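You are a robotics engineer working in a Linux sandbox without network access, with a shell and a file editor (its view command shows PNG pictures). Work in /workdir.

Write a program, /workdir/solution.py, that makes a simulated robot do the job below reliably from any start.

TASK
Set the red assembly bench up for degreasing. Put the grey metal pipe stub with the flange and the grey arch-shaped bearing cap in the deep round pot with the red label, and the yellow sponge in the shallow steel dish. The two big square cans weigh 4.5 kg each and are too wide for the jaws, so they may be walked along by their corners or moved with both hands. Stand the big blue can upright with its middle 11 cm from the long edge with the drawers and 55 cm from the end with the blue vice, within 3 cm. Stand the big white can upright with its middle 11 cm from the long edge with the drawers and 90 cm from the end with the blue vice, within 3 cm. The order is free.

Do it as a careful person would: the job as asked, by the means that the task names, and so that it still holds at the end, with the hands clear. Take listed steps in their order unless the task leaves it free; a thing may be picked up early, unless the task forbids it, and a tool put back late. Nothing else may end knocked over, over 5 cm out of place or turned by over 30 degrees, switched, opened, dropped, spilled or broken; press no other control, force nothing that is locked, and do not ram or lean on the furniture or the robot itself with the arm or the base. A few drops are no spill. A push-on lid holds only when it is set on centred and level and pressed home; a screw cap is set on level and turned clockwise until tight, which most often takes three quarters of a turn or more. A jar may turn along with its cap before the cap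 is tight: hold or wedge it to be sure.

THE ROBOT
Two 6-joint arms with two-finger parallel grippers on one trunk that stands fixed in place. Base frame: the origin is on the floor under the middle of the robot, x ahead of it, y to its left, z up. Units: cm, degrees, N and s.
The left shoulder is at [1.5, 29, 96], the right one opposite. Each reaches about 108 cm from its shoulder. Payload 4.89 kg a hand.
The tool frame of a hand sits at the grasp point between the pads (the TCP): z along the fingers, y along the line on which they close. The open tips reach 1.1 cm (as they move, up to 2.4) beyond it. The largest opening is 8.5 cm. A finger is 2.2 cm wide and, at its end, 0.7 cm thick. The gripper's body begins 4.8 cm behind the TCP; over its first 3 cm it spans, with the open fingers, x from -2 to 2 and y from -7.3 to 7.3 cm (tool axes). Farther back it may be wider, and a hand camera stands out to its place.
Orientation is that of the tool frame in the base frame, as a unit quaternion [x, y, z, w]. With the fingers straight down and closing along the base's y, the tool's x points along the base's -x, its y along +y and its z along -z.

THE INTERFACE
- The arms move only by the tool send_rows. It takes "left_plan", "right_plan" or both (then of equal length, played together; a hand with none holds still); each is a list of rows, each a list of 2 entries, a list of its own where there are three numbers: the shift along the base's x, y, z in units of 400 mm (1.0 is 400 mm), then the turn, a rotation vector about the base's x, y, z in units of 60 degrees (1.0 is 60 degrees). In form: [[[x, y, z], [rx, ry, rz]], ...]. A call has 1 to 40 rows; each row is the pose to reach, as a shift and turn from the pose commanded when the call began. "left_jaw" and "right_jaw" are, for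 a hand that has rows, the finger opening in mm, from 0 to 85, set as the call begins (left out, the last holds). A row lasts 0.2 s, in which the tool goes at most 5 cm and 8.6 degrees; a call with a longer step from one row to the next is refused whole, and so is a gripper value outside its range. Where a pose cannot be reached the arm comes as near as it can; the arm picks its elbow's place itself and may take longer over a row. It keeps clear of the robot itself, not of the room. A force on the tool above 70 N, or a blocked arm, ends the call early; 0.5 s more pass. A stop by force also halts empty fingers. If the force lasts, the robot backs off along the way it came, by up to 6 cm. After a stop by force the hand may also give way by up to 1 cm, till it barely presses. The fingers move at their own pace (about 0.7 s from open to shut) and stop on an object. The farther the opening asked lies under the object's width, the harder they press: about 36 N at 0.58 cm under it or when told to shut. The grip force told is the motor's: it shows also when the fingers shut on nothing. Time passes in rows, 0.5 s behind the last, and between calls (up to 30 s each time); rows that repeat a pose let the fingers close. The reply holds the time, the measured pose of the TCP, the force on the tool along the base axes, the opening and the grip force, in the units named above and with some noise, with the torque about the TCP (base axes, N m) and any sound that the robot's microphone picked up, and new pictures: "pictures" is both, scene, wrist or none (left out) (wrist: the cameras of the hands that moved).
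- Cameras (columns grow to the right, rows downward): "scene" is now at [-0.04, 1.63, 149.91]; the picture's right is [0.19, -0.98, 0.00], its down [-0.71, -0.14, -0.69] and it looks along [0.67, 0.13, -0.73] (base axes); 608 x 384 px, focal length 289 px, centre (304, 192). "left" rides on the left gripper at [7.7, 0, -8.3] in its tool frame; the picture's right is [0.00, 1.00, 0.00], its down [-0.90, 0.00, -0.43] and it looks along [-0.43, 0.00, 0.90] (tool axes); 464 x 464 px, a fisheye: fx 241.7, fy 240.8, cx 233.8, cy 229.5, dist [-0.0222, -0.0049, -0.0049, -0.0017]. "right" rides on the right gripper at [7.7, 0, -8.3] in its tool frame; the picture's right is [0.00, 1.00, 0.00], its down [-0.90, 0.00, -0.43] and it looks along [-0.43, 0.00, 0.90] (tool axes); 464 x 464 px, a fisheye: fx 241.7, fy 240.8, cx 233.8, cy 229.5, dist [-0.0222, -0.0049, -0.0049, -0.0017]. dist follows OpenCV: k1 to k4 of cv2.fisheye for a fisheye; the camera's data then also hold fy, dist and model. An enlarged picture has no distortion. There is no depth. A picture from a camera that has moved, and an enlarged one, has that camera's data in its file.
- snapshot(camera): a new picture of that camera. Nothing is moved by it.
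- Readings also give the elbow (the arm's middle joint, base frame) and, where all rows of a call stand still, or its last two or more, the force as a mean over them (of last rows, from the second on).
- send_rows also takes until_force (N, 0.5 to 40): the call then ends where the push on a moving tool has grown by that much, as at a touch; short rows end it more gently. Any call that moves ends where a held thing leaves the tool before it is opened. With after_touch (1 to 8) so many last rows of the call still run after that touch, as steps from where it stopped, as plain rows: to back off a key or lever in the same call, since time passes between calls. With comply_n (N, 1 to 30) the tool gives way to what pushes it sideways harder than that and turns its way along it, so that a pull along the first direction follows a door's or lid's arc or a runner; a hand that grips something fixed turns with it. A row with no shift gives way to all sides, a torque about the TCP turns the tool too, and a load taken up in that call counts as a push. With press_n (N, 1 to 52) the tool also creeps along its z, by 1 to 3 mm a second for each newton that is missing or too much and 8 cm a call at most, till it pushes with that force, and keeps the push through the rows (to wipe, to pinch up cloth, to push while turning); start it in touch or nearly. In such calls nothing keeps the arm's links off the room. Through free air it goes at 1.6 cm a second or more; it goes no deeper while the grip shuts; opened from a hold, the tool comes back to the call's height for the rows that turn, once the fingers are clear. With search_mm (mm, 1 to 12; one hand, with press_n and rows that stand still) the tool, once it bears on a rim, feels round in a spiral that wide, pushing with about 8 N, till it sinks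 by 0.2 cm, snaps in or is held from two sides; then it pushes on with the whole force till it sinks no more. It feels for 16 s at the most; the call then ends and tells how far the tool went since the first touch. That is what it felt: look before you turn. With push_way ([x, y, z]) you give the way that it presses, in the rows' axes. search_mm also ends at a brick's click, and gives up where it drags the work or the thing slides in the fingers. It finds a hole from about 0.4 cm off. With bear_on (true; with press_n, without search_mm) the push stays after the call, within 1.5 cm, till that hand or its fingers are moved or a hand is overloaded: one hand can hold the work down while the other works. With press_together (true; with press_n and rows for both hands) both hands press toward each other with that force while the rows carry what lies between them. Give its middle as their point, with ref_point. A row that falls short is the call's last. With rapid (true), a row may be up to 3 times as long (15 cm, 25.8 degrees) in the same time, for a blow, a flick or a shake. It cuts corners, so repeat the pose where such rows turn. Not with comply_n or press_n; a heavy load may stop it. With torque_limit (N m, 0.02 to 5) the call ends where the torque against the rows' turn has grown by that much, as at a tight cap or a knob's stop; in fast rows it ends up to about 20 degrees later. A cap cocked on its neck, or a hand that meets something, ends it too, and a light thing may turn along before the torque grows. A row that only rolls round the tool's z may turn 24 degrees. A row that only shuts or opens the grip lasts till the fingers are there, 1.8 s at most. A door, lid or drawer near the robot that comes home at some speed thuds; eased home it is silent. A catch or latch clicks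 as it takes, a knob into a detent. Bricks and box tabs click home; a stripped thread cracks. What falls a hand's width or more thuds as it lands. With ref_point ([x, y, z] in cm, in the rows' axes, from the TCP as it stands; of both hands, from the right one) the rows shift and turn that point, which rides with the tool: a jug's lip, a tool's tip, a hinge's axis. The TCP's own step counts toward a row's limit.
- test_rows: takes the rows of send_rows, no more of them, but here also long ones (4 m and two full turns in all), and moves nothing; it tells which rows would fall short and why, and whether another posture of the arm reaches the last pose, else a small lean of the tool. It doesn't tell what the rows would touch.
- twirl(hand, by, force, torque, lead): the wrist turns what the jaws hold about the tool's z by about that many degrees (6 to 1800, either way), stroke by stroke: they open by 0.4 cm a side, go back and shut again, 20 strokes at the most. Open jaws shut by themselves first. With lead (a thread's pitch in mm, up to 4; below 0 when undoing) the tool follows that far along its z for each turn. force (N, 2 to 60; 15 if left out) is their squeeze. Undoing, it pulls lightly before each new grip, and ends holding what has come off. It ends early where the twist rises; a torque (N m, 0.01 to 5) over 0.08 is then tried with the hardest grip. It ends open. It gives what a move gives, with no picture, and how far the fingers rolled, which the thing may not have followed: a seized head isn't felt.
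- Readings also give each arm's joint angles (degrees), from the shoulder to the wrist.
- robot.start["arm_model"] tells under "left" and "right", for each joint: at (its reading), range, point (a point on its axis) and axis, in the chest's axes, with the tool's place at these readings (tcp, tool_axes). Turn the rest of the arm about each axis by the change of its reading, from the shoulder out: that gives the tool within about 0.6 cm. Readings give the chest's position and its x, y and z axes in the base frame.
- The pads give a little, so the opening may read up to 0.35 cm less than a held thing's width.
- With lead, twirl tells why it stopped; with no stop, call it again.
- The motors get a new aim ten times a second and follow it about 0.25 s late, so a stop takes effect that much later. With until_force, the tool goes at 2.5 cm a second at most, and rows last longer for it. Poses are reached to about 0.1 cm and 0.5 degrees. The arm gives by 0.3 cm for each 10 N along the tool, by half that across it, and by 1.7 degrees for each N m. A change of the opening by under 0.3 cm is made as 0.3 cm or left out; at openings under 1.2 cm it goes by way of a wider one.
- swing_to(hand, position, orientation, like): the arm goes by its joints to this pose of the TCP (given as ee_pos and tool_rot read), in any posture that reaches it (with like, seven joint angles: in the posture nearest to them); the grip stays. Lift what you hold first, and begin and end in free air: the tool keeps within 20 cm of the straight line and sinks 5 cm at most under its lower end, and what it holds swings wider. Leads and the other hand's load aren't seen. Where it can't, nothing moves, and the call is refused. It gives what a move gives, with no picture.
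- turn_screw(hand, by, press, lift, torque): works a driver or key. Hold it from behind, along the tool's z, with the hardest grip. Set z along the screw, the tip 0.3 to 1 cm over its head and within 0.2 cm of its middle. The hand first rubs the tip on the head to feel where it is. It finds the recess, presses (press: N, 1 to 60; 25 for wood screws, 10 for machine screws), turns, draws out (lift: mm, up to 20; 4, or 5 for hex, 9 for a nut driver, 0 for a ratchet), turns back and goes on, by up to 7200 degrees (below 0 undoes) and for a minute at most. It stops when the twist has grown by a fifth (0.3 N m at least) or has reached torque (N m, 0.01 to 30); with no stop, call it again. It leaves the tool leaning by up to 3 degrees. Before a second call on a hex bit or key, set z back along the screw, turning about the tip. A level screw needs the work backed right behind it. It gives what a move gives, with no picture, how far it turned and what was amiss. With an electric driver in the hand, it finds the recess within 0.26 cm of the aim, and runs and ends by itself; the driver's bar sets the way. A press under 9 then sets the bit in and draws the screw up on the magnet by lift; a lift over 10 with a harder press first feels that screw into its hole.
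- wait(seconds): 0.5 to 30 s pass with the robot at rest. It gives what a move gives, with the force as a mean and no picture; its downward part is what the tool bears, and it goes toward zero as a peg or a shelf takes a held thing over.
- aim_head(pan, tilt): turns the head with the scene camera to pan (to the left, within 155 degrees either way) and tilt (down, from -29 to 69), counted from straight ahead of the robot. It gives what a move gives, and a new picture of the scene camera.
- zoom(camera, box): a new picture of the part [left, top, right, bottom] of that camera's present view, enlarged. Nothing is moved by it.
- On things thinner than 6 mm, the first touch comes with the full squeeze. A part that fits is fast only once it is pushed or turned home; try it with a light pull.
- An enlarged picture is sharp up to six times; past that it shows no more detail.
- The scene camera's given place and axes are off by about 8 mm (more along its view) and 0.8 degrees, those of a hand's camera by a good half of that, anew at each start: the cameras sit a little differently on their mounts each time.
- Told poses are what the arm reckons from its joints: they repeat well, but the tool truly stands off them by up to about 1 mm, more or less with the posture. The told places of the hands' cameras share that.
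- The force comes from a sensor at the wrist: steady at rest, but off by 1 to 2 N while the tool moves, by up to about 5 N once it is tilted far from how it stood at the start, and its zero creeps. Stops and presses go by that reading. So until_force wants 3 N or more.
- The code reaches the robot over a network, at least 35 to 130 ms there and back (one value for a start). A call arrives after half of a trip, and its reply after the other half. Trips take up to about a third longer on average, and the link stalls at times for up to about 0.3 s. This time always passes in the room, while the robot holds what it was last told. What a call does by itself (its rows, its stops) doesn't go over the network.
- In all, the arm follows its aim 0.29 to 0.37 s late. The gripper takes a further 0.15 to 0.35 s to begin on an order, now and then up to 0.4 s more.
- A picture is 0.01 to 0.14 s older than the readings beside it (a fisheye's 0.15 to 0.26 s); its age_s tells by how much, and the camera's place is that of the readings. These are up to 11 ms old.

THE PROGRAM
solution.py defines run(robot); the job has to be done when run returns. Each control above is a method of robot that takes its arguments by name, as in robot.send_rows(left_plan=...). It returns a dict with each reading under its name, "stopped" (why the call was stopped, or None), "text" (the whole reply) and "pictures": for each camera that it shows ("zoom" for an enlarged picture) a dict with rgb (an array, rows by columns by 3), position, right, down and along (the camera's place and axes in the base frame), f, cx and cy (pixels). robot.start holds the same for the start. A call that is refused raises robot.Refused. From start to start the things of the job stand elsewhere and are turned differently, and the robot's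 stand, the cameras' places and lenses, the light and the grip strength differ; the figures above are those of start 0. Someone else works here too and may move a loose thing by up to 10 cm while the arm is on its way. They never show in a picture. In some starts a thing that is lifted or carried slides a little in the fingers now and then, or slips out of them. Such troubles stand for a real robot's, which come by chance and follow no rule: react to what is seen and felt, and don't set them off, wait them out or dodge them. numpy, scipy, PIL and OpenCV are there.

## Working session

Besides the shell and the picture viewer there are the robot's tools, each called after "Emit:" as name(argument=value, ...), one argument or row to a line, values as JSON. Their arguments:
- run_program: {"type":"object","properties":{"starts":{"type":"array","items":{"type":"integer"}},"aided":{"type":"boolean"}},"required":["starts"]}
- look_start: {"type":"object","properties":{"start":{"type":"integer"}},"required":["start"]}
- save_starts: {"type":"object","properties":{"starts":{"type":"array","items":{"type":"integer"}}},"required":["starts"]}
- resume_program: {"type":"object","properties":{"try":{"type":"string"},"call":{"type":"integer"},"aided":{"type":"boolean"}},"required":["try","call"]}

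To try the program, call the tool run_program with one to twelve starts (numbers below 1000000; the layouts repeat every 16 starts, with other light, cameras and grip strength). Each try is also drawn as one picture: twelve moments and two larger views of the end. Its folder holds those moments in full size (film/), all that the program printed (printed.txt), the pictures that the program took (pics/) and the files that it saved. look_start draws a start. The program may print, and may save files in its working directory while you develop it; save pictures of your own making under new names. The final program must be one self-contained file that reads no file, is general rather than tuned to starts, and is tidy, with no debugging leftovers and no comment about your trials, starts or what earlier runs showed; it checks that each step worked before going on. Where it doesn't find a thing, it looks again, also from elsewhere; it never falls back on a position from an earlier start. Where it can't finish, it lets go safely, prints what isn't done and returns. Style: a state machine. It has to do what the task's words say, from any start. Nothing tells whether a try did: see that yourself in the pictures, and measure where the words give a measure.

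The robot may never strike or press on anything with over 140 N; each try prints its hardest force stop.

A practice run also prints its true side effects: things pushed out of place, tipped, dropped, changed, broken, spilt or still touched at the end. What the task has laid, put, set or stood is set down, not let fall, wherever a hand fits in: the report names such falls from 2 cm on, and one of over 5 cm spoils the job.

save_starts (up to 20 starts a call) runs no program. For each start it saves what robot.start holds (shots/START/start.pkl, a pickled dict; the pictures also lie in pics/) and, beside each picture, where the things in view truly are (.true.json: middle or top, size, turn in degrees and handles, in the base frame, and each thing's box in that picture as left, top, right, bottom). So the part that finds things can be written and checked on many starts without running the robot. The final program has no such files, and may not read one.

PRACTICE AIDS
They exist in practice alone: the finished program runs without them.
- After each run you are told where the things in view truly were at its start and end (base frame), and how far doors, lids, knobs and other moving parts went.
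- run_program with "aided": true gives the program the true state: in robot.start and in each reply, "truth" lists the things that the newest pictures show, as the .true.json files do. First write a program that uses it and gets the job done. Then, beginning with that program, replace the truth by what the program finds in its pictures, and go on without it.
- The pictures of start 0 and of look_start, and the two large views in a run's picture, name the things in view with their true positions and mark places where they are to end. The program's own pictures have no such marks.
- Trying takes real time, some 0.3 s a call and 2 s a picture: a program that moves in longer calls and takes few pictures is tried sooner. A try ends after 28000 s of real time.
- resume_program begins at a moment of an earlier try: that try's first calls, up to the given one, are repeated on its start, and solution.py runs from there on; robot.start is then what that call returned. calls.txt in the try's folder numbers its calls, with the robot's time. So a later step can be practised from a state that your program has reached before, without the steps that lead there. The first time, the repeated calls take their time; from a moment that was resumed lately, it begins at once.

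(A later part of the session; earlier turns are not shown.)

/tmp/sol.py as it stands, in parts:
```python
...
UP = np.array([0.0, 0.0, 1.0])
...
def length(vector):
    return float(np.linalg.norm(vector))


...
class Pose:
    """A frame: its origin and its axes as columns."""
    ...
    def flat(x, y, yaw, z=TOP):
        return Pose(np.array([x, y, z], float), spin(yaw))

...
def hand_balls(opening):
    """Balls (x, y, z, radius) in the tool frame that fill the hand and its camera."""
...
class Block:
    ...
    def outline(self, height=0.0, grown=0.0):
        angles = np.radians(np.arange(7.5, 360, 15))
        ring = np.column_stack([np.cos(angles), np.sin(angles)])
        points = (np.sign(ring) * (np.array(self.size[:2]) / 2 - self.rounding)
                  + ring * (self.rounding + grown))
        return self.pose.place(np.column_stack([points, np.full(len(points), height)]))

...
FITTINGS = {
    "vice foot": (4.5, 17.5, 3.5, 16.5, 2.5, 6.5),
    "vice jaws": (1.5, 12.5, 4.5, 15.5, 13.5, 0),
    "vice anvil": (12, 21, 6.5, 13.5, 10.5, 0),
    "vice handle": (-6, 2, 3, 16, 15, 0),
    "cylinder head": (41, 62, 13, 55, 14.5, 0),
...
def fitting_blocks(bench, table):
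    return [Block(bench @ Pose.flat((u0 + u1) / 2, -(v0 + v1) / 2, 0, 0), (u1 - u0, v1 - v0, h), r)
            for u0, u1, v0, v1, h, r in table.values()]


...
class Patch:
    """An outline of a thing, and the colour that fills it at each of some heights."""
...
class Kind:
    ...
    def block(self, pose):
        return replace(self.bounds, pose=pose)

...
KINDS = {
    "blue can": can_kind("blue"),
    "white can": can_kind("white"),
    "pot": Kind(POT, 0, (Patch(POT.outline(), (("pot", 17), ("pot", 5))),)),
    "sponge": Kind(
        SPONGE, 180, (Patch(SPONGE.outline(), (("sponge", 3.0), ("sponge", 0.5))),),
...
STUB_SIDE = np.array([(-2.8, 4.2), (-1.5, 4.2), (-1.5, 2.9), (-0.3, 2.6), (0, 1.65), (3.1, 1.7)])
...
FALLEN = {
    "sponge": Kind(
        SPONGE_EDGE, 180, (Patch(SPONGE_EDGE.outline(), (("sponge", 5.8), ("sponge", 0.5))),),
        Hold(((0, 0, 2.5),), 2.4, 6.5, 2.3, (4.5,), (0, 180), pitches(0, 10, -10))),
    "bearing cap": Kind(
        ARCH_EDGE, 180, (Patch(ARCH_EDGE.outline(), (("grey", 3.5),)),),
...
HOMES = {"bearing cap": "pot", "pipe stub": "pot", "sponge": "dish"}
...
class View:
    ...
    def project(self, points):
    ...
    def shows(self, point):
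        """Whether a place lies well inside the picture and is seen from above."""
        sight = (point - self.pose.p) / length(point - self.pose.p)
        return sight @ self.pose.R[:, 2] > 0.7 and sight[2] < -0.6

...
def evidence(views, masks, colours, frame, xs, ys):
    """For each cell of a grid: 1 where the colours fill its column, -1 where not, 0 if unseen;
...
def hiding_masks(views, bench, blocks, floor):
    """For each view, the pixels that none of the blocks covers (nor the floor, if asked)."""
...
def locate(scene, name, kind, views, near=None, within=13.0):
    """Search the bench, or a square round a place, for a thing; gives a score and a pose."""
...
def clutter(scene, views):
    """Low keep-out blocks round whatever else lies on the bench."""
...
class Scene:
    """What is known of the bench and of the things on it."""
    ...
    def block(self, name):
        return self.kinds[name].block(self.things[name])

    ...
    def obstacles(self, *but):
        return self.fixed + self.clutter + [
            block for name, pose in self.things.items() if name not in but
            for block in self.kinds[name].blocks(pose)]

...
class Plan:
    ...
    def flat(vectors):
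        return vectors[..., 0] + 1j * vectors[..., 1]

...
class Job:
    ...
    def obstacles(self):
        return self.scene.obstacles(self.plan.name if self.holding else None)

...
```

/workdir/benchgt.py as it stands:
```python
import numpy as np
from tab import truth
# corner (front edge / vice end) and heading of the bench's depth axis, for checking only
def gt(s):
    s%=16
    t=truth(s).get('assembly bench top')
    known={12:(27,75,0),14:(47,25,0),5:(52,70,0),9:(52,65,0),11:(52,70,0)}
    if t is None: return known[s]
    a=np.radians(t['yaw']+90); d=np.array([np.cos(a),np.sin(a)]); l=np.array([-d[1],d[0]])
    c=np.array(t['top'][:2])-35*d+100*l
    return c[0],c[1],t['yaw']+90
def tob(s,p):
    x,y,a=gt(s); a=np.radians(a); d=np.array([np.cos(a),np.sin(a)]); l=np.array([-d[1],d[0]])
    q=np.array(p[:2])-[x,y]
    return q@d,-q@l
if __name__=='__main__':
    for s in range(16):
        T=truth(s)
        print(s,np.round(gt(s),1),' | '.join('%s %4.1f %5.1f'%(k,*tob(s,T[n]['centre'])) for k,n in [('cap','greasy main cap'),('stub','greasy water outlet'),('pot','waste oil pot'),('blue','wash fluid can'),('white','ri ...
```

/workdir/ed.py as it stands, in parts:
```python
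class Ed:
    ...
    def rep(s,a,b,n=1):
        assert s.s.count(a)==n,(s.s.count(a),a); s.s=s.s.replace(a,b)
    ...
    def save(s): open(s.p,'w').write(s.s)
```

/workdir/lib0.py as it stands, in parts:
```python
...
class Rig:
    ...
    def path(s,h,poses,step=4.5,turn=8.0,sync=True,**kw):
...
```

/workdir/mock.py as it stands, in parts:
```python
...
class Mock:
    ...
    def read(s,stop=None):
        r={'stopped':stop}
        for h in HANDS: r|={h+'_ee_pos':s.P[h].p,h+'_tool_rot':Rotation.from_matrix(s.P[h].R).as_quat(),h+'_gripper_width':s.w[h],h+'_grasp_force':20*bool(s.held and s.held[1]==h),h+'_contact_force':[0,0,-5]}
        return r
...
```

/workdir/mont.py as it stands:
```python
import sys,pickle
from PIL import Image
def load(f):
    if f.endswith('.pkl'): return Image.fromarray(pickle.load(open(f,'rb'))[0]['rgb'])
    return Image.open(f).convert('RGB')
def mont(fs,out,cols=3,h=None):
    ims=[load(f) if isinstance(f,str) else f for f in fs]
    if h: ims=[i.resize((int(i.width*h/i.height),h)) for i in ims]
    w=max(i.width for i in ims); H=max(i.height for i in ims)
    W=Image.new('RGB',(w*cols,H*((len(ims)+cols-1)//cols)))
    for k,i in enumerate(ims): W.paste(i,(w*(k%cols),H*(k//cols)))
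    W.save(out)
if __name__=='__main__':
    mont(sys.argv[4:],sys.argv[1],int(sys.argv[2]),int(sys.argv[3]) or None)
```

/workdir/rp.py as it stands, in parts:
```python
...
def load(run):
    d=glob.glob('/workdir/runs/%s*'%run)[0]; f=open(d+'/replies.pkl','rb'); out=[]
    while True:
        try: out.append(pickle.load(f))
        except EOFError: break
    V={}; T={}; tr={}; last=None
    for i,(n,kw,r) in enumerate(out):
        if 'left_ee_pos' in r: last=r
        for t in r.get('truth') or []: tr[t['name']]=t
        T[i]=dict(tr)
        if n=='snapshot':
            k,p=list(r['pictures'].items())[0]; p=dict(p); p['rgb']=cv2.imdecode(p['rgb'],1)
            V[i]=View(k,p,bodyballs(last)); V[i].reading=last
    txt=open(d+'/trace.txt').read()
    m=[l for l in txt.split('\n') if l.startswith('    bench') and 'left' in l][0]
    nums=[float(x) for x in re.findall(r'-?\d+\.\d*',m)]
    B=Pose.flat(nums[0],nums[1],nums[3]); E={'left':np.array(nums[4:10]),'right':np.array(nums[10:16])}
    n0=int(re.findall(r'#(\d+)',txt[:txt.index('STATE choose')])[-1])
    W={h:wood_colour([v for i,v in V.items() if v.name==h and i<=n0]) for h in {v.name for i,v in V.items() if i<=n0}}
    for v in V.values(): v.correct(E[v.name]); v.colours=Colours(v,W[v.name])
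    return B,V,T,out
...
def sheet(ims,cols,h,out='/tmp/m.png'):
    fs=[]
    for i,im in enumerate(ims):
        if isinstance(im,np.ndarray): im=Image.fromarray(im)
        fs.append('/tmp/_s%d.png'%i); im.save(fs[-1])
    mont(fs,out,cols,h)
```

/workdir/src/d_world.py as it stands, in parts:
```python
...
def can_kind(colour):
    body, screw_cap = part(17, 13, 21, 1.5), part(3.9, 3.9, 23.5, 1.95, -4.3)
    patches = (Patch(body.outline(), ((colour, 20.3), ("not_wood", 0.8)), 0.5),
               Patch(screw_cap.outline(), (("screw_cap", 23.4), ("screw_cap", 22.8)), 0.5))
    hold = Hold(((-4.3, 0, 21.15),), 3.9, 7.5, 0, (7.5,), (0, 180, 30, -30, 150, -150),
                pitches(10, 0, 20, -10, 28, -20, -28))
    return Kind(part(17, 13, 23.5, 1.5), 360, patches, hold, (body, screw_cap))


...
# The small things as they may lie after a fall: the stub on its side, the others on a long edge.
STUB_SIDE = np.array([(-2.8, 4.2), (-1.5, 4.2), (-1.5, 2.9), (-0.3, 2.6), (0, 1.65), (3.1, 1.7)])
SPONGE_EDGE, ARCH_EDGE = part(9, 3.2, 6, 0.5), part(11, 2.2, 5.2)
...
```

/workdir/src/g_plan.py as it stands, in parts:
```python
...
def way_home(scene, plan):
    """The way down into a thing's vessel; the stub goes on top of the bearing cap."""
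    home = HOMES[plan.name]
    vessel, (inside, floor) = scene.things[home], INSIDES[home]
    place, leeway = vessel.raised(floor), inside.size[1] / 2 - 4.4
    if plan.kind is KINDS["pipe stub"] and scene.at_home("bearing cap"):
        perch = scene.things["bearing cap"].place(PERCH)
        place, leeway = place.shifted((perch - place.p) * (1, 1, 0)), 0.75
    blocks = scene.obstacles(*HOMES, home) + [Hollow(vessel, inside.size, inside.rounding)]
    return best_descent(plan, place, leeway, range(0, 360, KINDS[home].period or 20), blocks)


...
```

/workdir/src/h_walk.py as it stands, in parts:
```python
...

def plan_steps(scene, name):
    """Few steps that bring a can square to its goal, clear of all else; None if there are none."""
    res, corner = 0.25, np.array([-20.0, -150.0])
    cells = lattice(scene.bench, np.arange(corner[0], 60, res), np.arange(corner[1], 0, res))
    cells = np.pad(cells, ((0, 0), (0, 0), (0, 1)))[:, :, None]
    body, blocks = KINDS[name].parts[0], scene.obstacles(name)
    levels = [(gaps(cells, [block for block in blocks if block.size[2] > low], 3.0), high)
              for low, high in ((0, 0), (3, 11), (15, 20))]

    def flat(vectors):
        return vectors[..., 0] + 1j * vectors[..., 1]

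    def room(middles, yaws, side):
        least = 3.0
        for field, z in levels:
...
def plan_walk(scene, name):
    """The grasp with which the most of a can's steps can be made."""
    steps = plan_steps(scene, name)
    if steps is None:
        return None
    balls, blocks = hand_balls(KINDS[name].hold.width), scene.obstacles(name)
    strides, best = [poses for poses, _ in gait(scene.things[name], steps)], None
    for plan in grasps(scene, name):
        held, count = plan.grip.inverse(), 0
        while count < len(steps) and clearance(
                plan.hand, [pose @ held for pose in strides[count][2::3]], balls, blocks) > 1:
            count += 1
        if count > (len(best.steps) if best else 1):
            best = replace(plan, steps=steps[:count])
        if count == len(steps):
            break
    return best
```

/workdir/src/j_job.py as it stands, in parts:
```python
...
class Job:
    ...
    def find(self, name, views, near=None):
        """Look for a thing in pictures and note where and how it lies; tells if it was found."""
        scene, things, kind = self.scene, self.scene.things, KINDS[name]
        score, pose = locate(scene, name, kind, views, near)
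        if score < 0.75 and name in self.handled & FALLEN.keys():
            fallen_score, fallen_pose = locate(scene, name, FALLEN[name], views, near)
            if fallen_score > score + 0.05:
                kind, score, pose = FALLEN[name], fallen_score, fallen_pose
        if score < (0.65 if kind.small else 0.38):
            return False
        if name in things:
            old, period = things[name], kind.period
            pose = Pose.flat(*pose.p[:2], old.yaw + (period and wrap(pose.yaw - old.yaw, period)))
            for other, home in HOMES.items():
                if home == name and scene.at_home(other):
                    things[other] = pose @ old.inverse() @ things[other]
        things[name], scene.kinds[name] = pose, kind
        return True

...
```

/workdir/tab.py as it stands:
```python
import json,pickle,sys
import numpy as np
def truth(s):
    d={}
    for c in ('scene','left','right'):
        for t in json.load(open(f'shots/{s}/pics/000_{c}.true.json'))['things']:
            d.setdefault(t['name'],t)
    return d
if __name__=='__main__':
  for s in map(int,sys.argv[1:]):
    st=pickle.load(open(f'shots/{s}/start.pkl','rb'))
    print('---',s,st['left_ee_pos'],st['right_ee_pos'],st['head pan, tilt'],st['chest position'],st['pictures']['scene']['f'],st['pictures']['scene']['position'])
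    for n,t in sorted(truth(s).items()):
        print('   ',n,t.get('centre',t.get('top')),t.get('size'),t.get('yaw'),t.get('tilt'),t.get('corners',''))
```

```bash
cd /workdir && cat > /tmp/e1.py <<'E'
import sys; sys.path.insert(0,'/workdir')
from rp import *
B,V,T,out=load('022_start112')
ims=[]
P=Pose.flat(74.15,-9.85,80)
k=FALLEN['pipe stub']
for i in (157,171,145,147,162):
    if i not in V: continue
    v=V[i]
    uv=v.project(P.p+UP*2).astype(int)
    im=Image.fromarray(v.rgb).crop((uv[0]-60,uv[1]-60,uv[0]+60,uv[1]+60)).resize((360,360),Image.BICUBIC)
    ims.append(im)
    masks=hiding_masks([v],B,fitting_blocks(B,FITTINGS),True)
    S=9;ax=np.arange(-S,S,.05)
    for p in k.patches:
        e=evidence([v],masks,p.colours,P,ax,ax)[0]; im=np.repeat(((e+1)*127).astype(np.uint8)[...,None],3,2)
        cv2.polylines(im,[((p.outline[:,1::-1]+S)*20).astype(np.int32)],True,(255,0,0),1); ims.append(Image.fromarray(im[::-1,::-1]))
sheet(ims,4,360)
print([ (t) for n,t in T[171].items() if 'outlet' in n])
E
python3 /tmp/e1.py
```

```text
[{'name': 'greasy water outlet', 'centre': [74.2, -9.8, 90.6], 'size': [9.6, 6.8, 6.0], 'yaw': 167.0, 'tilt': 103, 'foot_top_z': [85.1, 96.1]}]
```

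View /tmp/m.png

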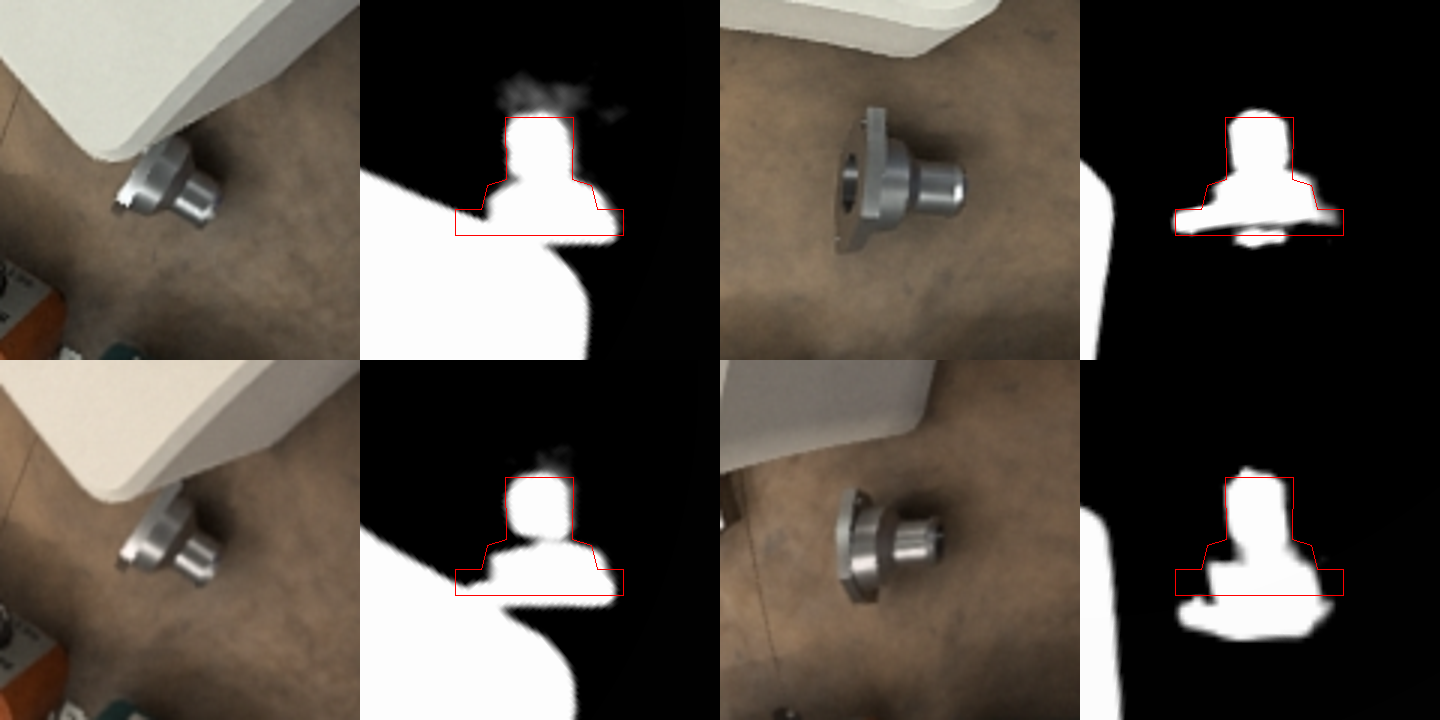

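```bash
cd /workdir && ls runs; cat dev.py | head -60; cat > /tmp/e2.py <<'E'
import sys; sys.path.insert(0,'/workdir')
from rp import *
import os
for d in sorted(glob.glob('/workdir/runs/*')):
    if not os.path.exists(d+'/replies.pkl') or not os.path.exists(d+'/trace.txt'): continue
    run=os.path.basename(d)
    if run[:3] not in sys.argv[1:]: continue
    try: B,V,T,out=load(run)
    except Exception as e: print(run,'skip',repr(e)); continue
    txt=open(d+'/trace.txt').read()
    n0=int(re.findall(r'#(\d+)',txt[:txt.index('STATE choose')])[-1])
    views=[v for i,v in V.items() if i<=n0]
    sc=Scene(B)
    for n in KINDS:
        s,p=locate(sc,n,KINDS[n],views); sc.things[n]=p
    sc.clutter=sc.bystanders=clutter(sc,views)
    res=[]
    for n in FALLEN:
        # hide the true one
        sc.bystanders=sc.clutter+[replace(sc.block(m),size=tuple(np.array(sc.block(m).size)+(1,1,0))) for m in FALLEN]
        s,p=locate(sc,n,FALLEN[n],views)
        sc.bystanders=sc.clutter
        s2,p2=locate(sc,n,FALLEN[n],views)
        s3,p3=locate(sc,n,KINDS[n],views)
        res.append('%s: away %.2f  on itself %.2f usual %.2f'%(n,s,s2,s3))
    print(run,' | '.join(res),flush=True)
E
OMP_NUM_THREADS=1 timeout 500 python3 /tmp/e2.py 019 018 017
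```

```text
002_start4
003_start14
004_start12
005_start0
006_start0
007_start0
008_start0
008_start1
008_start2
008_start3
008_start4
008_start5
008_start6
008_start7
009_start24
009_start25
009_start26
009_start27
009_start28
009_start29
009_start30
009_start31
010_start0
011_start0
012_start0
013_start0
014_start0
015_start0
016_start0
017_start1
017_start2
017_start3
017_start4
017_start5
017_start6
018_start10
018_start11
018_start2
018_start3
018_start6
018_start7
018_start8
018_start9
019_start112
019_start113
019_start116
019_start117
019_start124
019_start125
019_start126
019_start127
020_start130
020_start131
020_start137
021_start146
021_start147
022_start112
import sys,glob,os,pickle,json,importlib
src=''.join(open(f).read() for f in sorted(glob.glob('/workdir/src/*.py')))
open('/tmp/sol.py','w').write(src); sys.path.insert(0,'/tmp')
from sol import *
from benchgt import gt
from tab import truth
from PIL import Image
from mont import mont
np.set_printoptions(precision=2,suppress=True,linewidth=160)
RUNS={int(d.split('start')[1])%16:d for d in glob.glob('/workdir/runs/00[89]_start*')}
def bodyballs(r):
    out=[]
    for h in HANDS:
        P=Posture(h,[Pose(np.array(r[h+'_ee_pos']),Rotation.from_quat(r[h+'_tool_rot']).as_matrix())])
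        out+=[P.arm_balls()[0],P.carried(hand_balls(r[h+'_gripper_width']))[0]]
    return np.vstack(out)
def loadview(f):
    p,t,r=pickle.load(open(f,'rb'))
    h=min(HANDS,key=lambda h:length(np.array(r[h+'_ee_pos'])-p['position']))
    v=View(h,p,bodyballs(r)); v.file=os.path.basename(f)[:-4]; return v
def views(s,pat='sv*'): return [loadview(f) for f in sorted(glob.glob(RUNS[s]+'/'+pat+'.pkl'))]
def startviews(s):
    st=pickle.load(open(f'/workdir/shots/{s}/start.pkl','rb'))
    return [View(k,p,bodyballs(st)) for k,p in st['pictures'].items()]
def grid(B,x0,x1,y0,y1,z,res):
    X,Y=np.meshgrid(np.arange(x1,x0,-res),np.arange(y1,y0,-res),indexing='ij')
    return B.place(np.stack([X,Y,np.full_like(X,z)],-1))
def tint(vs):
    W={}
    for n in set(v.name for v in vs):
        W[n]=wood_colour([v for v in vs if v.name==n])
    for v in vs: v.colours=Colours(v,W[v.name])
    return W
def berr(s,B): G=Pose.flat(*gt(s)); return np.r_[G.local(B.p)[:2],wrap(B.yaw-G.yaw)]
def calviews(s,pat='[sh]v*'):
    E,W=pickle.load(open(f'/tmp/cal{s}.pkl','rb')); vs=views(s,pat)
    for v in vs: v.correct(E[v.name]); v.wood=W[v.name]; v.colours=Colours(v,W[v.name])
    return vs
def drawblocks(v,blocks,S=2,col=(0,255,0)):
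    im=cv2.resize(v.rgb,None,fx=S,fy=S,interpolation=cv2.INTER_CUBIC); im=(255*(im/255)**0.7).astype(np.uint8)
    def line(a,b):
        P=np.linspace(a,b,10)
        if (v.pose.local(P)[:,2]>3).all(): cv2.polylines(im,[((v.project(P)+.5)*S-.5).astype(np.int32)],False,col,1)
    for b in blocks:
        lo,hi=b.outline(0),b.outline(b.size[2])
        for k in range(24):
            line(lo[k],lo[k-1]); line(hi[k],hi[k-1])
            if k%6==3: line(lo[k],hi[k])
    return Image.fromarray(im)
TN={'blue can':'wash fluid can','white can':'rinse aid can','pot':'waste oil pot','sponge':'sponge','dish':'nut dish','bearing cap':'greasy main cap','pipe stub':'greasy water outlet'}
def tpose(t,n):
    if n=='sponge':
        c=np.array(t['corners']); e=[c[1]-c[0],c[2]-c[1]]; yaw=bearing(max(e,key=lambda x:length(x[:2])))
    else: yaw=t['yaw']+(180 if n in CAN_GOALS else 0)
    return Pose.flat(*t['centre'][:2],yaw)
def perr(n,P,G): return '%4.1f %4.1f %3.0f'%(*(P.p-G.p)[:2],wrap(P.yaw-G.yaw,KINDS[n].period) if KINDS[n].period else 0)
017_start1 sponge: away 0.45  on itself 0.47 usual 0.82 | bearing cap: away 0.48  on itself 0.57 usual 0.89 | pipe stub: away 0.56  on itself 0.45 usual 0.81
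017_start2 sponge: away 0.50  on itself 0.46 usual 0.87 | bearing cap: away 0.50  on itself 0.52 usual 0.91 | pipe stub: away 0.46  on itself 0.48 usual 0.84
017_start3 sponge: away 0.47  on itself 0.53 usual 0.90 | bearing cap: away 0.53  on itself 0.53 usual 0.89 | pipe stub: away 0.47  on itself 0.45 usual 0.78
017_start4 sponge: away 0.45  on itself 0.44 usual 0.81 | bearing cap: away 0.46  on itself 0.58 usual 0.91 | pipe stub: away 0.52  on itself 0.53 usual 0.81
017_start5 sponge: away 0.47  on itself 0.56 usual 0.87 | bearing cap: away 0.53  on itself 0.52 usual 0.88 | pipe stub: away 0.48  on itself 0.56 usual 0.84
017_start6 sponge: away 0.51  on itself 0.51 usual 0.80 | bearing cap: away 0.52  on itself 0.56 usual 0.88 | pipe stub: away 0.47  on itself 0.50 usual 0.79
018_start10 sponge: away 0.47  on itself 0.40 usual 0.74 | bearing cap: away 0.47  on itself 0.58 usual 0.85 | pipe stub: away 0.48  on itself 0.52 usual 0.83
018_start11 sponge: away 0.48  on itself 0.47 usual 0.87 | bearing cap: away 0.52  on itself 0.55 usual 0.87 | pipe stub: away 0.43  on itself 0.44 usual 0.83
018_start2 sponge: away 0.53  on itself 0.46 usual 0.87 | bearing cap: away 0.51  on itself 0.52 usual 0.91 | pipe stub: away 0.48  on itself 0.49 usual 0.83
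018_start3 sponge: away 0.48  on itself 0.53 usual 0.90 | bearing cap: away 0.54  on itself 0.54 usual 0.89 | pipe stub: away 0.48  on itself 0.45 usual 0.79
018_start6 sponge: away 0.52  on itself 0.49 usual 0.81 | bearing cap: away 0.51  on itself 0.55 usual 0.88 | pipe stub: away 0.46  on itself 0.50 usual 0.80
018_start7 sponge: away 0.45  on itself 0.54 usual 0.85 | bearing cap: away 0.52  on itself 0.53 usual 0.91 | pipe stub: away 0.48  on itself 0.48 usual 0.81
018_start8 sponge: away 0.50  on itself 0.51 usual 0.86 | bearing cap: away 0.46  on itself 0.52 usual 0.92 | pipe stub: away 0.50  on itself 0.52 usual 0.84
018_start9 sponge: away 0.52  on itself 0.53 usual 0.92 | bearing cap: away 0.54  on itself 0.58 usual 0.91 | pipe stub: away 0.48  on itself 0.50 usual 0.82
019_start112 sponge: away 0.46  on itself 0.42 usual 0.79 | bearing cap: away 0.51  on itself 0.56 usual 0.91 | pipe stub: away 0.47  on itself 0.53 usual 0.84
019_start113 sponge: away 0.44  on itself 0.51 usual 0.86 | bearing cap: away 0.52  on itself 0.57 usual 0.90 | pipe stub: away 0.47  on itself 0.44 usual 0.81
019_start116 sponge: away 0.44  on itself 0.46 usual 0.83 | bearing cap: away 0.51  on itself 0.57 usual 0.87 | pipe stub: away 0.46  on itself 0.53 usual 0.82
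019_start117 sponge: away 0.51  on itself 0.60 usual 0.88 | bearing cap: away 0.54  on itself 0.51 usual 0.88 | pipe stub: away 0.47  on itself 0.52 usual 0.84
019_start124 sponge: away 0.45  on itself 0.51 usual 0.83 | bearing cap: away 0.53  on itself 0.54 usual 0.89 | pipe stub: away 0.49  on itself 0.50 usual 0.84
019_start125 sponge: away 0.50  on itself 0.51 usual 0.86 | bearing cap: away 0.54  on itself 0.49 usual 0.88 | pipe stub: away 0.49  on itself 0.46 usual 0.67
019_start126 skip IndexError('list index out of range')
019_start127 sponge: away 0.49  on itself 0.67 usual 0.78 | bearing cap: away 0.52  on itself 0.50 usual 0.88 | pipe stub: away 0.51  on itself 0.52 usual 0.80
```

```bash
cd /workdir && cat > /tmp/e3.py <<'E'
import sys; sys.path.insert(0,'/workdir')
from rp import *
B,V,T,out=load('022_start112')
sc=Scene(B)
sc.things={'blue can':Pose.flat(58.8,19.9,17),'white can':Pose.flat(58.3,-14.6,72),'dish':Pose.flat(65.8,-33.3,102),'pot':Pose.flat(71.1,49,0)}
P=Pose.flat(74.15,-9.85,80)
k0=FALLEN['pipe stub']
def var(pts,col,h,w=1.0): 
    pts=np.array(pts,float); return Patch(np.vstack([pts,pts[::-1]*(1,-1)]),((col,h),),w)
ks={'now':k0,
 'notwood':replace(k0,patches=(var(STUB_SIDE,'not_wood',2.8),)),
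 'b':replace(k0,patches=(var([(-2.9,3.9),(-1.5,3.9),(-1.2,2.9),(-0.3,2.6),(0,1.6),(3.2,1.5)],'grey',2.8),)),
 'c':replace(k0,patches=(var([(-2.5,4.0),(-1.5,4.0),(-1.2,2.9),(-0.3,2.6),(0,1.6),(3.2,1.5)],'grey',3.2),)),
 'd':replace(k0,patches=(var([(-3.2,3.6),(-2.0,4.0),(-0.3,2.6),(0.2,1.6),(3.3,1.5)],'grey',2.8),)),
 'e':replace(k0,patches=(var([(-3.2,3.6),(-2.0,4.0),(-0.3,2.6),(0.2,1.6),(3.3,1.5)],'grey',2.2),)),
}
ids=[i for i in V if 140<i<183 and V[i].shows(P.p)]
for n,k in ks.items():
    print(n,end=' ')
    for i in ids:
        s,p=locate(sc,'pipe stub',k,[V[i]],P.p); print('%d:%.2f(%.1f,%.0f)'%(i,s,length(p.p-P.p),p.yaw),end=' ')
    for g in ([i for i in V if 146<i<160],[i for i in V if 146<i<174]):
        s,p=locate(sc,'pipe stub',k,[V[i] for i in g]); print('all:%.2f(%.1f,%.0f)'%(s,length(p.p-P.p),p.yaw),end=' ')
    print()
E
OMP_NUM_THREADS=1 timeout 500 python3 /tmp/e3.py
```

```text
now 142:0.47(0.2,-55) 144:0.53(0.7,51) 147:0.75(0.4,81) 150:0.61(0.3,77) 152:0.30(2.5,-147) 157:0.77(0.1,80) 159:0.42(2.2,-24) 162:0.62(2.5,-46) 171:0.71(0.2,83) 173:0.55(0.7,51) 178:0.62(2.5,-166) 181:0.46(1.0,80) all:0.67(0.4,81) all:0.59(0.1,80) 
notwood 142:0.48(0.1,-55) 144:0.53(0.6,53) 147:0.73(0.4,81) 150:0.61(0.3,77) 152:0.30(2.5,-147) 157:0.65(0.2,74) 159:0.45(2.2,-24) 162:0.62(2.5,-46) 171:0.71(0.3,84) 173:0.55(0.8,53) 178:0.62(2.5,-166) 181:0.44(0.3,-55) all:0.63(0.4,81) all:0.57(0.1,80) 
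b 142:0.45(0.3,-55) 144:0.53(0.7,53) 147:0.79(0.4,83) 150:0.64(0.1,77) 152:0.29(3.6,90) 157:0.81(0.2,81) 159:0.42(2.2,-24) 162:0.67(1.8,80) 171:0.72(0.1,81) 173:0.57(0.8,53) 178:0.65(2.0,77) 181:0.47(1.1,78) all:0.69(0.3,84) all:0.61(0.0,81) 
c 142:0.46(0.3,-55) 144:0.53(1.1,48) 147:0.75(0.5,83) 150:0.63(0.4,78) 152:0.31(2.6,-148) 157:0.77(0.2,80) 159:0.47(1.5,-153) 162:0.62(2.2,-46) 171:0.75(0.1,83) 173:0.55(1.1,53) 178:0.62(2.3,-46) 181:0.48(0.6,81) all:0.66(0.4,83) all:0.62(0.1,83) 
d 142:0.44(0.3,-55) 144:0.51(0.7,56) 147:0.77(0.2,83) 150:0.64(1.5,-157) 152:0.29(2.6,-147) 157:0.82(0.2,84) 159:0.44(1.5,-154) 162:0.69(1.5,81) 171:0.67(0.1,80) 173:0.56(0.8,56) 178:0.68(1.7,81) 181:0.43(1.6,17) all:0.70(0.3,84) all:0.60(0.0,81) 
e 142:0.43(1.4,17) 144:0.52(0.6,56) 147:0.78(0.5,83) 150:0.66(0.4,78) 152:0.29(1.9,-147) 157:0.81(0.4,83) 159:0.52(2.8,78) 162:0.69(2.0,81) 171:0.68(0.2,83) 173:0.57(0.9,54) 178:0.68(2.1,81) 181:0.43(1.4,17) all:0.69(0.5,83) all:0.57(0.2,80) 
```

```bash
cd /workdir && cat ed.py tail.py tail_handled.py build.sh tr.sh && python3 - <<'E'
from ed import Ed
e=Ed('d_world.py')
e.rep("STUB_SIDE = np.array([(-2.8, 4.2), (-1.5, 4.2), (-1.5, 2.9), (-0.3, 2.6), (0, 1.65), (3.1, 1.7)])","STUB_SIDE = np.array([(-2.9, 3.9), (-1.5, 3.9), (-1.2, 2.9), (-0.3, 2.6), (0, 1.6), (3.2, 1.5)])")
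e.save()
e=Ed('j_job.py')
e.rep("""        score, pose = locate(scene, name, kind, views, near)
        if score < 0.75 and name in self.handled & FALLEN.keys():
            fallen_score, fallen_pose = locate(scene, name, FALLEN[name], views, near)
            if fallen_score > score + 0.05:
                kind, score, pose = FALLEN[name], fallen_score, fallen_pose
        if score < (0.65 if kind.small else 0.38):
            return False
""","""        score, pose = locate(scene, name, kind, views, near)
        enough = 0.65 if kind.small else 0.38
        if score < 0.75 and name in self.handled & FALLEN.keys():
            fallen_score, fallen_pose = locate(scene, name, FALLEN[name], views, near)
            if fallen_score > score + 0.05:
                kind, score, pose, enough = FALLEN[name], fallen_score, fallen_pose, 0.56
        if score < enough:
            return False
""")
e.save()
E
./build.sh tail.py tail_handled.py
```

```text
class Ed:
    def __init__(s,p): s.p='/workdir/src/'+p; s.s=open(s.p).read()
    def rep(s,a,b,n=1):
        assert s.s.count(a)==n,(s.s.count(a),a); s.s=s.s.replace(a,b)
    def cut(s,a,b,new):
        i=s.s.index(a); j=s.s.index(b,i) if b else len(s.s); s.s=s.s[:i]+new+s.s[j:]
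    def save(s): open(s.p,'w').write(s.s)


# ======== development tail (not part of the final program)
import pickle, time as _time
_TN={'blue can':'wash fluid can','white can':'rinse aid can','pot':'waste oil pot','sponge':'sponge','dish':'nut dish','bearing cap':'greasy main cap','pipe stub':'greasy water outlet'}
_log=open('trace.txt','w',buffering=1)
def _p(*a): print(*a,file=_log)
np.set_printoptions(precision=2,suppress=True,linewidth=200)
class _Rec:
    def __init__(s,robot):
        s.r=robot; s.Refused=robot.Refused; s.start=robot.start; s.f=open('replies.pkl','wb'); s.n=0; s.truth={}; s.dump('start',{},robot.start)
    def dump(s,name,kw,r):
        d=dict(r)
        for t in r.get('truth') or []: s.truth[t['name']]=t
        s.fresh={t['name'] for t in r.get('truth') or []}
        if d.get('pictures'): d['pictures']={k:{**p,'rgb':cv2.imencode('.png',p['rgb'])[1]} for k,p in d['pictures'].items()}
        pickle.dump((name,kw,d),s.f); s.f.flush()
    def __getattr__(s,name):
        def call(**kw):
            r=getattr(s.r,name)(**kw); s.n+=1; s.dump(name,kw,r)
            if name=='send_rows':
                h='left' if 'left_plan' in kw else 'right'
                _p('  #%d t%.0f %s n%d'%(s.n,r['time'],h[0],len(kw[h+'_plan'])),{k:v for k,v in kw.items() if 'plan' not in k} or '',r[h+'_ee_pos'],'F',r[h+'_contact_force'],'T',r[h+'_wrist_torque'],'w',r[h+'_gripper_width'],r[h+'_grasp_force'],(r['stopped'] or '')[:130])
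                extra=[l for l in r['text'].split('\n') if 'joints allow' not in l and (':' not in l[:45] or 'sound' in l or 'heard' in l or 'short' in l)]
                if extra: _p('     text:',' | '.join(extra)[:300])
            else: _p('  #%d'%s.n,name,kw)
            return r
        return call
_locate=locate
def locate(scene,name,kind,views,*a,**k):
    sc,P=_locate(scene,name,kind,views,*a,**k); t=_REC.truth.get(_TN[name]); e=''
    if t and 'centre' in t and (len(views)>1 or _TN[name] in _REC.fresh): e='err %s z%.1f'%(P.p[:2]-t['centre'][:2],t['centre'][2]-TOP)
    _p('    locate',name+'*'*(kind is not KINDS[name]),len(views),'%.2f'%sc,P.p[:2],'%.0f'%P.yaw,e); return sc,P
_metal=edges_in
def edges_in(*a):
    r=_metal(*a); _p('    metal',r); return r
def _wrapstate(n):
    f=getattr(Job,n)
    def g(self):
        t=_time.process_time(); _p('STATE',n,self.plan.name if self.plan else '')
        try: r=f(self)
        except Exception as e: _p('  !!',repr(e)); raise
        if n=='choose' and self.plan: _p('    plan',self.plan.name,self.plan.hand,self.plan.handover,self.plan.steps,'cpu %.1f'%(_time.process_time()-t))
        if n in('survey','find_bench') and self.scene: _p('    bench',self.scene.bench.p,'%.2f'%self.scene.bench.yaw,self.errors)
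        return r
    g.__name__=n; setattr(Job,n,g)
for _n in 'find_bench survey choose approach grasp lift carry set_down release inspect walk recover finish review abandon'.split():
    if hasattr(Job,_n): _wrapstate(_n)
def run(robot):
    global _REC
    _REC=_Rec(robot); Job(_REC).run()

# ======== development: begin after a fall
_init=Job.__init__
def __init__(self,robot):
    _init(self,robot); self.handled={'pipe stub'}
Job.__init__=__init__
_fb=Job.find_bench
def find_bench(self):
    self.body.views
    self.scene=Scene(Pose.flat(47,75,0)); return self.survey
find_bench.__name__='find_bench'; Job.find_bench=find_bench
#!/bin/bash
cd /workdir; cat src/*.py > solution.py; for f in "$@"; do cat $f >> solution.py; done; python3 -c "import ast;ast.parse(open('solution.py').read())" && wc -l solution.py
#!/bin/bash
# tr.sh run from to : compact trace between call numbers
awk -v a=$2 -v b=$3 '{ if (match($0,/#[0-9]+/)) n=substr($0,RSTART+1,RLENGTH-1)+0; if (n>=a && n<=b) print }' runs/$1*/trace.txt | sed -E "s/ T \[[^]]*\]//; s/\{'camera': '([lr])[a-z]*'\}/\1/; s/'(until_force|left_jaw|right_jaw)'/\1/g; s/stopped in row/ST/; s/\((left|right) hand\): //; s/the force on the tool changed.*/touch/; s/; the commanded.*//; s/  +/ /g" | cut -c1-${4:-150}
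1669 solution.py
```

Emit:
resume_program(
  try="019_start112",
  call=60,
  aided=true,
)

```text
start 112: the program ran to its end; ended at 538 s after 172 calls; force stops 0; side effects: none; picture: runs/023_start112/film.png
truly, at the start (base frame, cm): greasy water outlet middle [60.8, -14.2, 91.0], turned 91.0 degrees; waste oil pot middle [71.0, 49.0, 96.5], turned -169.0 degrees; greasy main cap middle [51.4, 22.4, 89.1], turned -18.0 degrees; sponge middle [79.3, -25.6, 89.6]; nut dish middle [65.8, -33.3, 89.2], turned 102.0 degrees; wash fluid can middle [68.4, 30.5, 99.7], turned -180.0 degrees; assembly bench top top [82.0, -25.0, 88.0], turned -90.0 degrees; rinse aid can middle [70.9, 1.5, 99.7], turned -180.0 degrees
truly, at the end (base frame, cm): greasy water outlet middle [72.6, -9.2, 90.6], turned 154.0 degrees; waste oil pot middle [71.0, 49.0, 96.5], turned -169.0 degrees; sponge middle [65.7, -33.0, 89.9]; nut dish middle [65.8, -33.3, 89.2], turned 102.0 degrees; wash fluid can middle [58.5, 19.9, 99.7], turned -164.0 degrees; assembly bench top top [82.0, -25.0, 88.0], turned -90.0 degrees; rinse aid can middle [70.9, 1.5, 99.7], turned -180.0 degrees; blue vice screw middle [43.7, 63.5, 96.1], turned to 864.0 degrees (shut 0.0, open 5760.0)
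truly, parts that move: blanking clamp lever turns from 0 (shut) to 90 (open) degrees: 0 at the start, 0 to 0 on the way, 0 at the end; vacuum tester clamp slides from 0 (shut) to 71 (open) mm: 0 at the start, 0 to 0 on the way, 0 at the end; sprung blanking pad slides from 0 (shut) to 9 (open) mm: -0 at the start, -0 to -0 on the way, -0 at the end; heater setting dial turns from 0 (shut) to 120 (open) degrees: 0 at the start, 0 to 0 on the way, 0 at the end; vacuum pump switch turns from 0 (shut) to 90 (open) degrees: 0 at the start, 0 to 0 on the way, 0 at the end; blue vice jaw slides from 0 (shut) to 80 (open) mm: 12 at the start, 12 to 12 on the way, 12 at the end; blue vice screw turns from 0 (shut) to 5760 (open) degrees: 864 at the start, 864 to 864 on the way, 864 at the end; torque zero key slides from 0 (shut) to 4 (open) mm: -0 at the start, -0 to -0 on the way, -0 at the end
approach: the pipe stub is not where it was
Not done: the bearing cap.
Not done: the pipe stub.
Not done: the white can.
```

```bash
cd /workdir; grep -n 'STATE\|pipe stub\|plan\|!!\|white' runs/023_start112/trace.txt | cut -c1-200 | head -120
```

```text
1:STATE survey 
18:    locate white can 6 0.76 [70.75  1.4 ] -1 err [-0.15 -0.2 ] z11.7
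23:    locate pipe stub 6 0.44 [73.16 -9.91] 149 err [ 0.56 -0.71] z2.6
24:    locate pipe stub* 6 0.58 [71.89 -9.6 ] -178 err [-0.71 -0.4 ] z2.6
40:    locate white can 12 0.76 [70.75  1.52] 0 err [-0.15 -0.08] z11.7
45:    locate pipe stub 12 0.36 [ 78.4  -46.86] 54 err [  5.8  -37.66] z2.6
46:    locate pipe stub* 12 0.62 [72.51 -9.1 ] 68 err [-0.09  0.1 ] z2.6
48:STATE choose 
49:    plan pipe stub right True () cpu 0.2
50:STATE approach pipe stub
53:    locate pipe stub 1 0.42 [71.71 -8.46] 128 err [-0.89  0.74] z2.6
54:    locate pipe stub* 1 0.55 [72.21 -9.32] 54 err [-0.39 -0.12] z2.6
55:  !! Setback('the pipe stub is not where it was')
56:STATE recover pipe stub
58:STATE inspect pipe stub
61:    locate white can 1 0.79 [70.87  1.52] 0 err [-0.03 -0.08] z11.7
62:    locate pipe stub 1 0.41 [72.25 -9.1 ] 5 err [-0.35  0.1 ] z2.6
63:    locate pipe stub* 1 0.71 [72.51 -9.1 ] 65 err [-0.09  0.1 ] z2.6
64:STATE choose pipe stub
65:    plan sponge right False () cpu 0.4
66:STATE approach sponge
72:STATE grasp sponge
77:STATE carry sponge
82:STATE set_down sponge
85:STATE release sponge
91:STATE inspect sponge
96:STATE choose sponge
97:    plan blue can left False [[0.0, 1.0], [-1.0, 30.0], [-1.0, 18.0], [-1.0, 24.0], [1.0, -30.0], [1.0, -24.0]] cpu 1.7
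98:STATE approach blue can
108:STATE grasp blue can
113:STATE walk blue can
120:STATE release blue can
124:STATE inspect blue can
129:STATE choose blue can
130:    plan blue can left False [[0.0, 0.0], [1.0, -24.0]] cpu 1.6
131:STATE approach blue can
135:STATE grasp blue can
140:STATE walk blue can
144:STATE release blue can
148:STATE inspect blue can
152:    locate white can 1 0.72 [70.75  1.4 ] -1 err [-0.15 -0.1 ] z11.7
154:    locate pipe stub 1 0.21 [78.7   4.12] 120 err [ 6.1  13.32] z2.6
155:    locate pipe stub* 1 0.29 [64.78 -5.03] 8 err [-7.82  4.17] z2.6
156:STATE choose blue can
157:STATE review 
164:    locate white can 1 0.73 [70.75  1.4 ] -1 err [-0.15 -0.1 ] z11.7
166:    locate pipe stub 1 0.23 [78.46  4.24] 122 err [ 5.86 13.44] z2.6
167:    locate pipe stub* 1 0.29 [64.78 -5.03] 8 err [-7.82  4.17] z2.6
170:    locate white can 1 0.90 [70.87  1.4 ] 0 err [-0.03 -0.1 ] z11.7
171:    locate pipe stub 1 0.18 [ 70.12 -11.93] 138 err [-2.48 -2.73] z2.6
172:    locate pipe stub* 1 0.30 [ 85.27 -19.18] 131 err [12.67 -9.98] z2.6
178:    locate pipe stub 1 0.40 [71.71 -8.79] 162 err [-0.89  0.41] z2.6
179:    locate pipe stub* 1 0.50 [71.12 -9.39] 150 err [-1.48 -0.19] z2.6
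180:STATE survey 
197:    locate white can 6 0.76 [70.75  1.4 ] 0 err [-0.15 -0.1 ] z11.7
201:    locate pipe stub 6 0.45 [73.06 -9.84] 150 err [ 0.46 -0.64] z2.6
202:    locate pipe stub* 6 0.59 [72.01 -9.6 ] -177 err [-0.59 -0.4 ] z2.6
218:    locate white can 12 0.75 [70.75  1.4 ] 0 err [-0.15 -0.1 ] z11.7
222:    locate pipe stub 12 0.34 [ 78.02 -38.1 ] 143 err [  5.42 -28.9 ] z2.6
223:    locate pipe stub* 12 0.62 [72.51 -9.1 ] 68 err [-0.09  0.1 ] z2.6
225:STATE choose 
226:STATE review 
235:    locate pipe stub 1 0.23 [78.15  4.54] 126 err [ 5.55 13.74] z2.6
236:    locate pipe stub* 1 0.29 [64.92 -4.51] 8 err [-7.68  4.69] z2.6
239:    locate white can 1 0.90 [70.87  1.52] 0 err [-0.03  0.02] z11.7
240:    locate pipe stub 1 0.19 [ 73.74 -12.05] 179 err [ 1.14 -2.85] z2.6
241:    locate pipe stub* 1 0.30 [ 85.27 -19.18] 134 err [12.67 -9.98] z2.6
247:    locate pipe stub 1 0.46 [71.89 -7.72] 95 err [-0.71  1.48] z2.6
248:    locate pipe stub* 1 0.50 [ 71.75 -10.34] -93 err [-0.85 -1.14] z2.6
249:STATE survey 
266:    locate white can 6 0.78 [70.75  1.4 ] 0 err [-0.15 -0.1 ] z11.7
270:    locate pipe stub 6 0.44 [73.16 -9.91] 150 err [ 0.56 -0.71] z2.6
271:    locate pipe stub* 6 0.56 [72.01 -9.72] -178 err [-0.59 -0.52] z2.6
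287:    locate white can 12 0.76 [70.75  1.4 ] 0 err [-0.15 -0.1 ] z11.7
291:    locate pipe stub 12 0.35 [ 78.02 -38.1 ] 144 err [  5.42 -28.9 ] z2.6
292:    locate pipe stub* 12 0.61 [72.51 -9.1 ] 68 err [-0.09  0.1 ] z2.6
294:STATE choose 
295:STATE review 
304:    locate pipe stub 1 0.21 [65.09 -4.1 ] 132 err [-7.51  5.1 ] z2.6
305:    locate pipe stub* 1 0.29 [64.84 -4.54] 8 err [-7.76  4.66] z2.6
308:    locate white can 1 0.91 [70.87  1.52] 0 err [-0.03  0.02] z11.7
309:    locate pipe stub 1 0.20 [ 73.09 -11.85] 138 err [ 0.49 -2.65] z2.6
310:    locate pipe stub* 1 0.30 [ 85.19 -19.1 ] 134 err [12.59 -9.9 ] z2.6
316:    locate pipe stub 1 0.46 [72.01 -7.72] 95 err [-0.59  1.48] z2.6
317:    locate pipe stub* 1 0.51 [72.07 -9.44] 30 err [-0.53 -0.24] z2.6
318:STATE finish 
```

```bash
cd /workdir && python3 - <<'E'
from ed import Ed
e=Ed('h_walk.py')
e.rep('''def plan_steps(scene, name):
    """Few steps that bring a can square to its goal, clear of all else; None if there are none."""''','''def plan_steps(scene, name, blocks):
    """Few steps that bring a can square to its goal, clear of the blocks; None if there are none."""''')
e.rep("    body, blocks = KINDS[name].parts[0], scene.obstacles(name)\n","    body = KINDS[name].parts[0]\n")
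e.rep('''    """The grasp with which the most of a can's steps can be made."""
    steps = plan_steps(scene, name)
    if steps is None:
        return None
    balls, blocks = hand_balls(KINDS[name].hold.width), scene.obstacles(name)
''','''    """The grasp with which the most of a can's steps can be made.

    Only where a small thing of the job hems the can in may the can nudge it aside."""
    balls, blocks = hand_balls(KINDS[name].hold.width), scene.obstacles(name)
    steps = (plan_steps(scene, name, blocks)
             or plan_steps(scene, name, scene.obstacles(name, *HOMES)))
    if steps is None:
        return None
''')
e.rep('clear of the blocks; None if there are none."""','clear of the blocks, or None."""')
e.save()
E
grep -n plan_steps *.py | grep -v solution; ./build.sh tail.py tail_handled.py
```

```text
1672 solution.py
```

Emit:
resume_program(
  try="019_start112",
  call=60,
  aided=true,
)

```text
start 112: the program ran to its end; ended at 1059 s after 399 calls; force stops 0; side effects: none; picture: runs/024_start112/film.png
truly, at the start (base frame, cm): greasy water outlet middle [60.8, -14.2, 91.0], turned 91.0 degrees; waste oil pot middle [71.0, 49.0, 96.5], turned -169.0 degrees; greasy main cap middle [51.4, 22.4, 89.1], turned -18.0 degrees; sponge middle [79.3, -25.6, 89.6]; nut dish middle [65.8, -33.3, 89.2], turned 102.0 degrees; wash fluid can middle [68.4, 30.5, 99.7], turned -180.0 degrees; assembly bench top top [82.0, -25.0, 88.0], turned -90.0 degrees; rinse aid can middle [70.9, 1.5, 99.7], turned -180.0 degrees
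truly, at the end (base frame, cm): greasy water outlet middle [81.6, -17.6, 90.5], turned -167.0 degrees; waste oil pot middle [71.0, 49.0, 96.5], turned -169.0 degrees; greasy main cap middle [70.2, 49.8, 89.5], turned 20.0 degrees; sponge middle [64.6, -34.1, 89.9]; nut dish middle [64.6, -34.2, 89.2], turned 110.0 degrees; wash fluid can middle [58.7, 20.2, 99.7], turned -164.0 degrees; assembly bench top top [82.0, -25.0, 88.0], turned -90.0 degrees; rinse aid can middle [58.4, -14.7, 99.7], turned -164.0 degrees; blue vice screw middle [43.7, 63.5, 96.1], turned to 864.0 degrees (shut 0.0, open 5760.0)
truly, parts that move: blanking clamp lever turns from 0 (shut) to 90 (open) degrees: 0 at the start, 0 to 0 on the way, 0 at the end; vacuum tester clamp slides from 0 (shut) to 71 (open) mm: 0 at the start, 0 to 0 on the way, 0 at the end; sprung blanking pad slides from 0 (shut) to 9 (open) mm: -0 at the start, -0 to -0 on the way, -0 at the end; heater setting dial turns from 0 (shut) to 120 (open) degrees: 0 at the start, 0 to 6.5 on the way, 6.5 at the end; vacuum pump switch turns from 0 (shut) to 90 (open) degrees: 0 at the start, 0 to 0 on the way, 0 at the end; blue vice jaw slides from 0 (shut) to 80 (open) mm: 12 at the start, 12 to 12 on the way, 12 at the end; blue vice screw turns from 0 (shut) to 5760 (open) degrees: 864 at the start, 864 to 864 on the way, 864 at the end; torque zero key slides from 0 (shut) to 4 (open) mm: -0 at the start, -0 to -0 on the way, -0 at the end
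walk: stopped in row 15 (right hand): the held thing left the tool; the commanded pose is now the measured one
grasp: the fingers met something above the pipe stub
grasp: the fingers met something above the pipe stub
grasp: the fingers met something above the pipe stub
grasp: the fingers met something above the pipe stub
grasp: the fingers met something above the pipe stub
grasp: the fingers met something above the pipe stub
grasp: the fingers met something above the pipe stub
grasp: the fingers met something above the pipe stub
grasp: the fingers met something above the pipe stub
grasp: the fingers met something above the pipe stub
grasp: the fingers met something above the pipe stub
grasp: the fingers met something above the pipe stub
grasp: the fingers met something above the pipe stub
grasp: the fingers met something above the pipe stub
grasp: the fingers met something above the pipe stub
Not done: the bearing cap.
Not done: the pipe stub.
```

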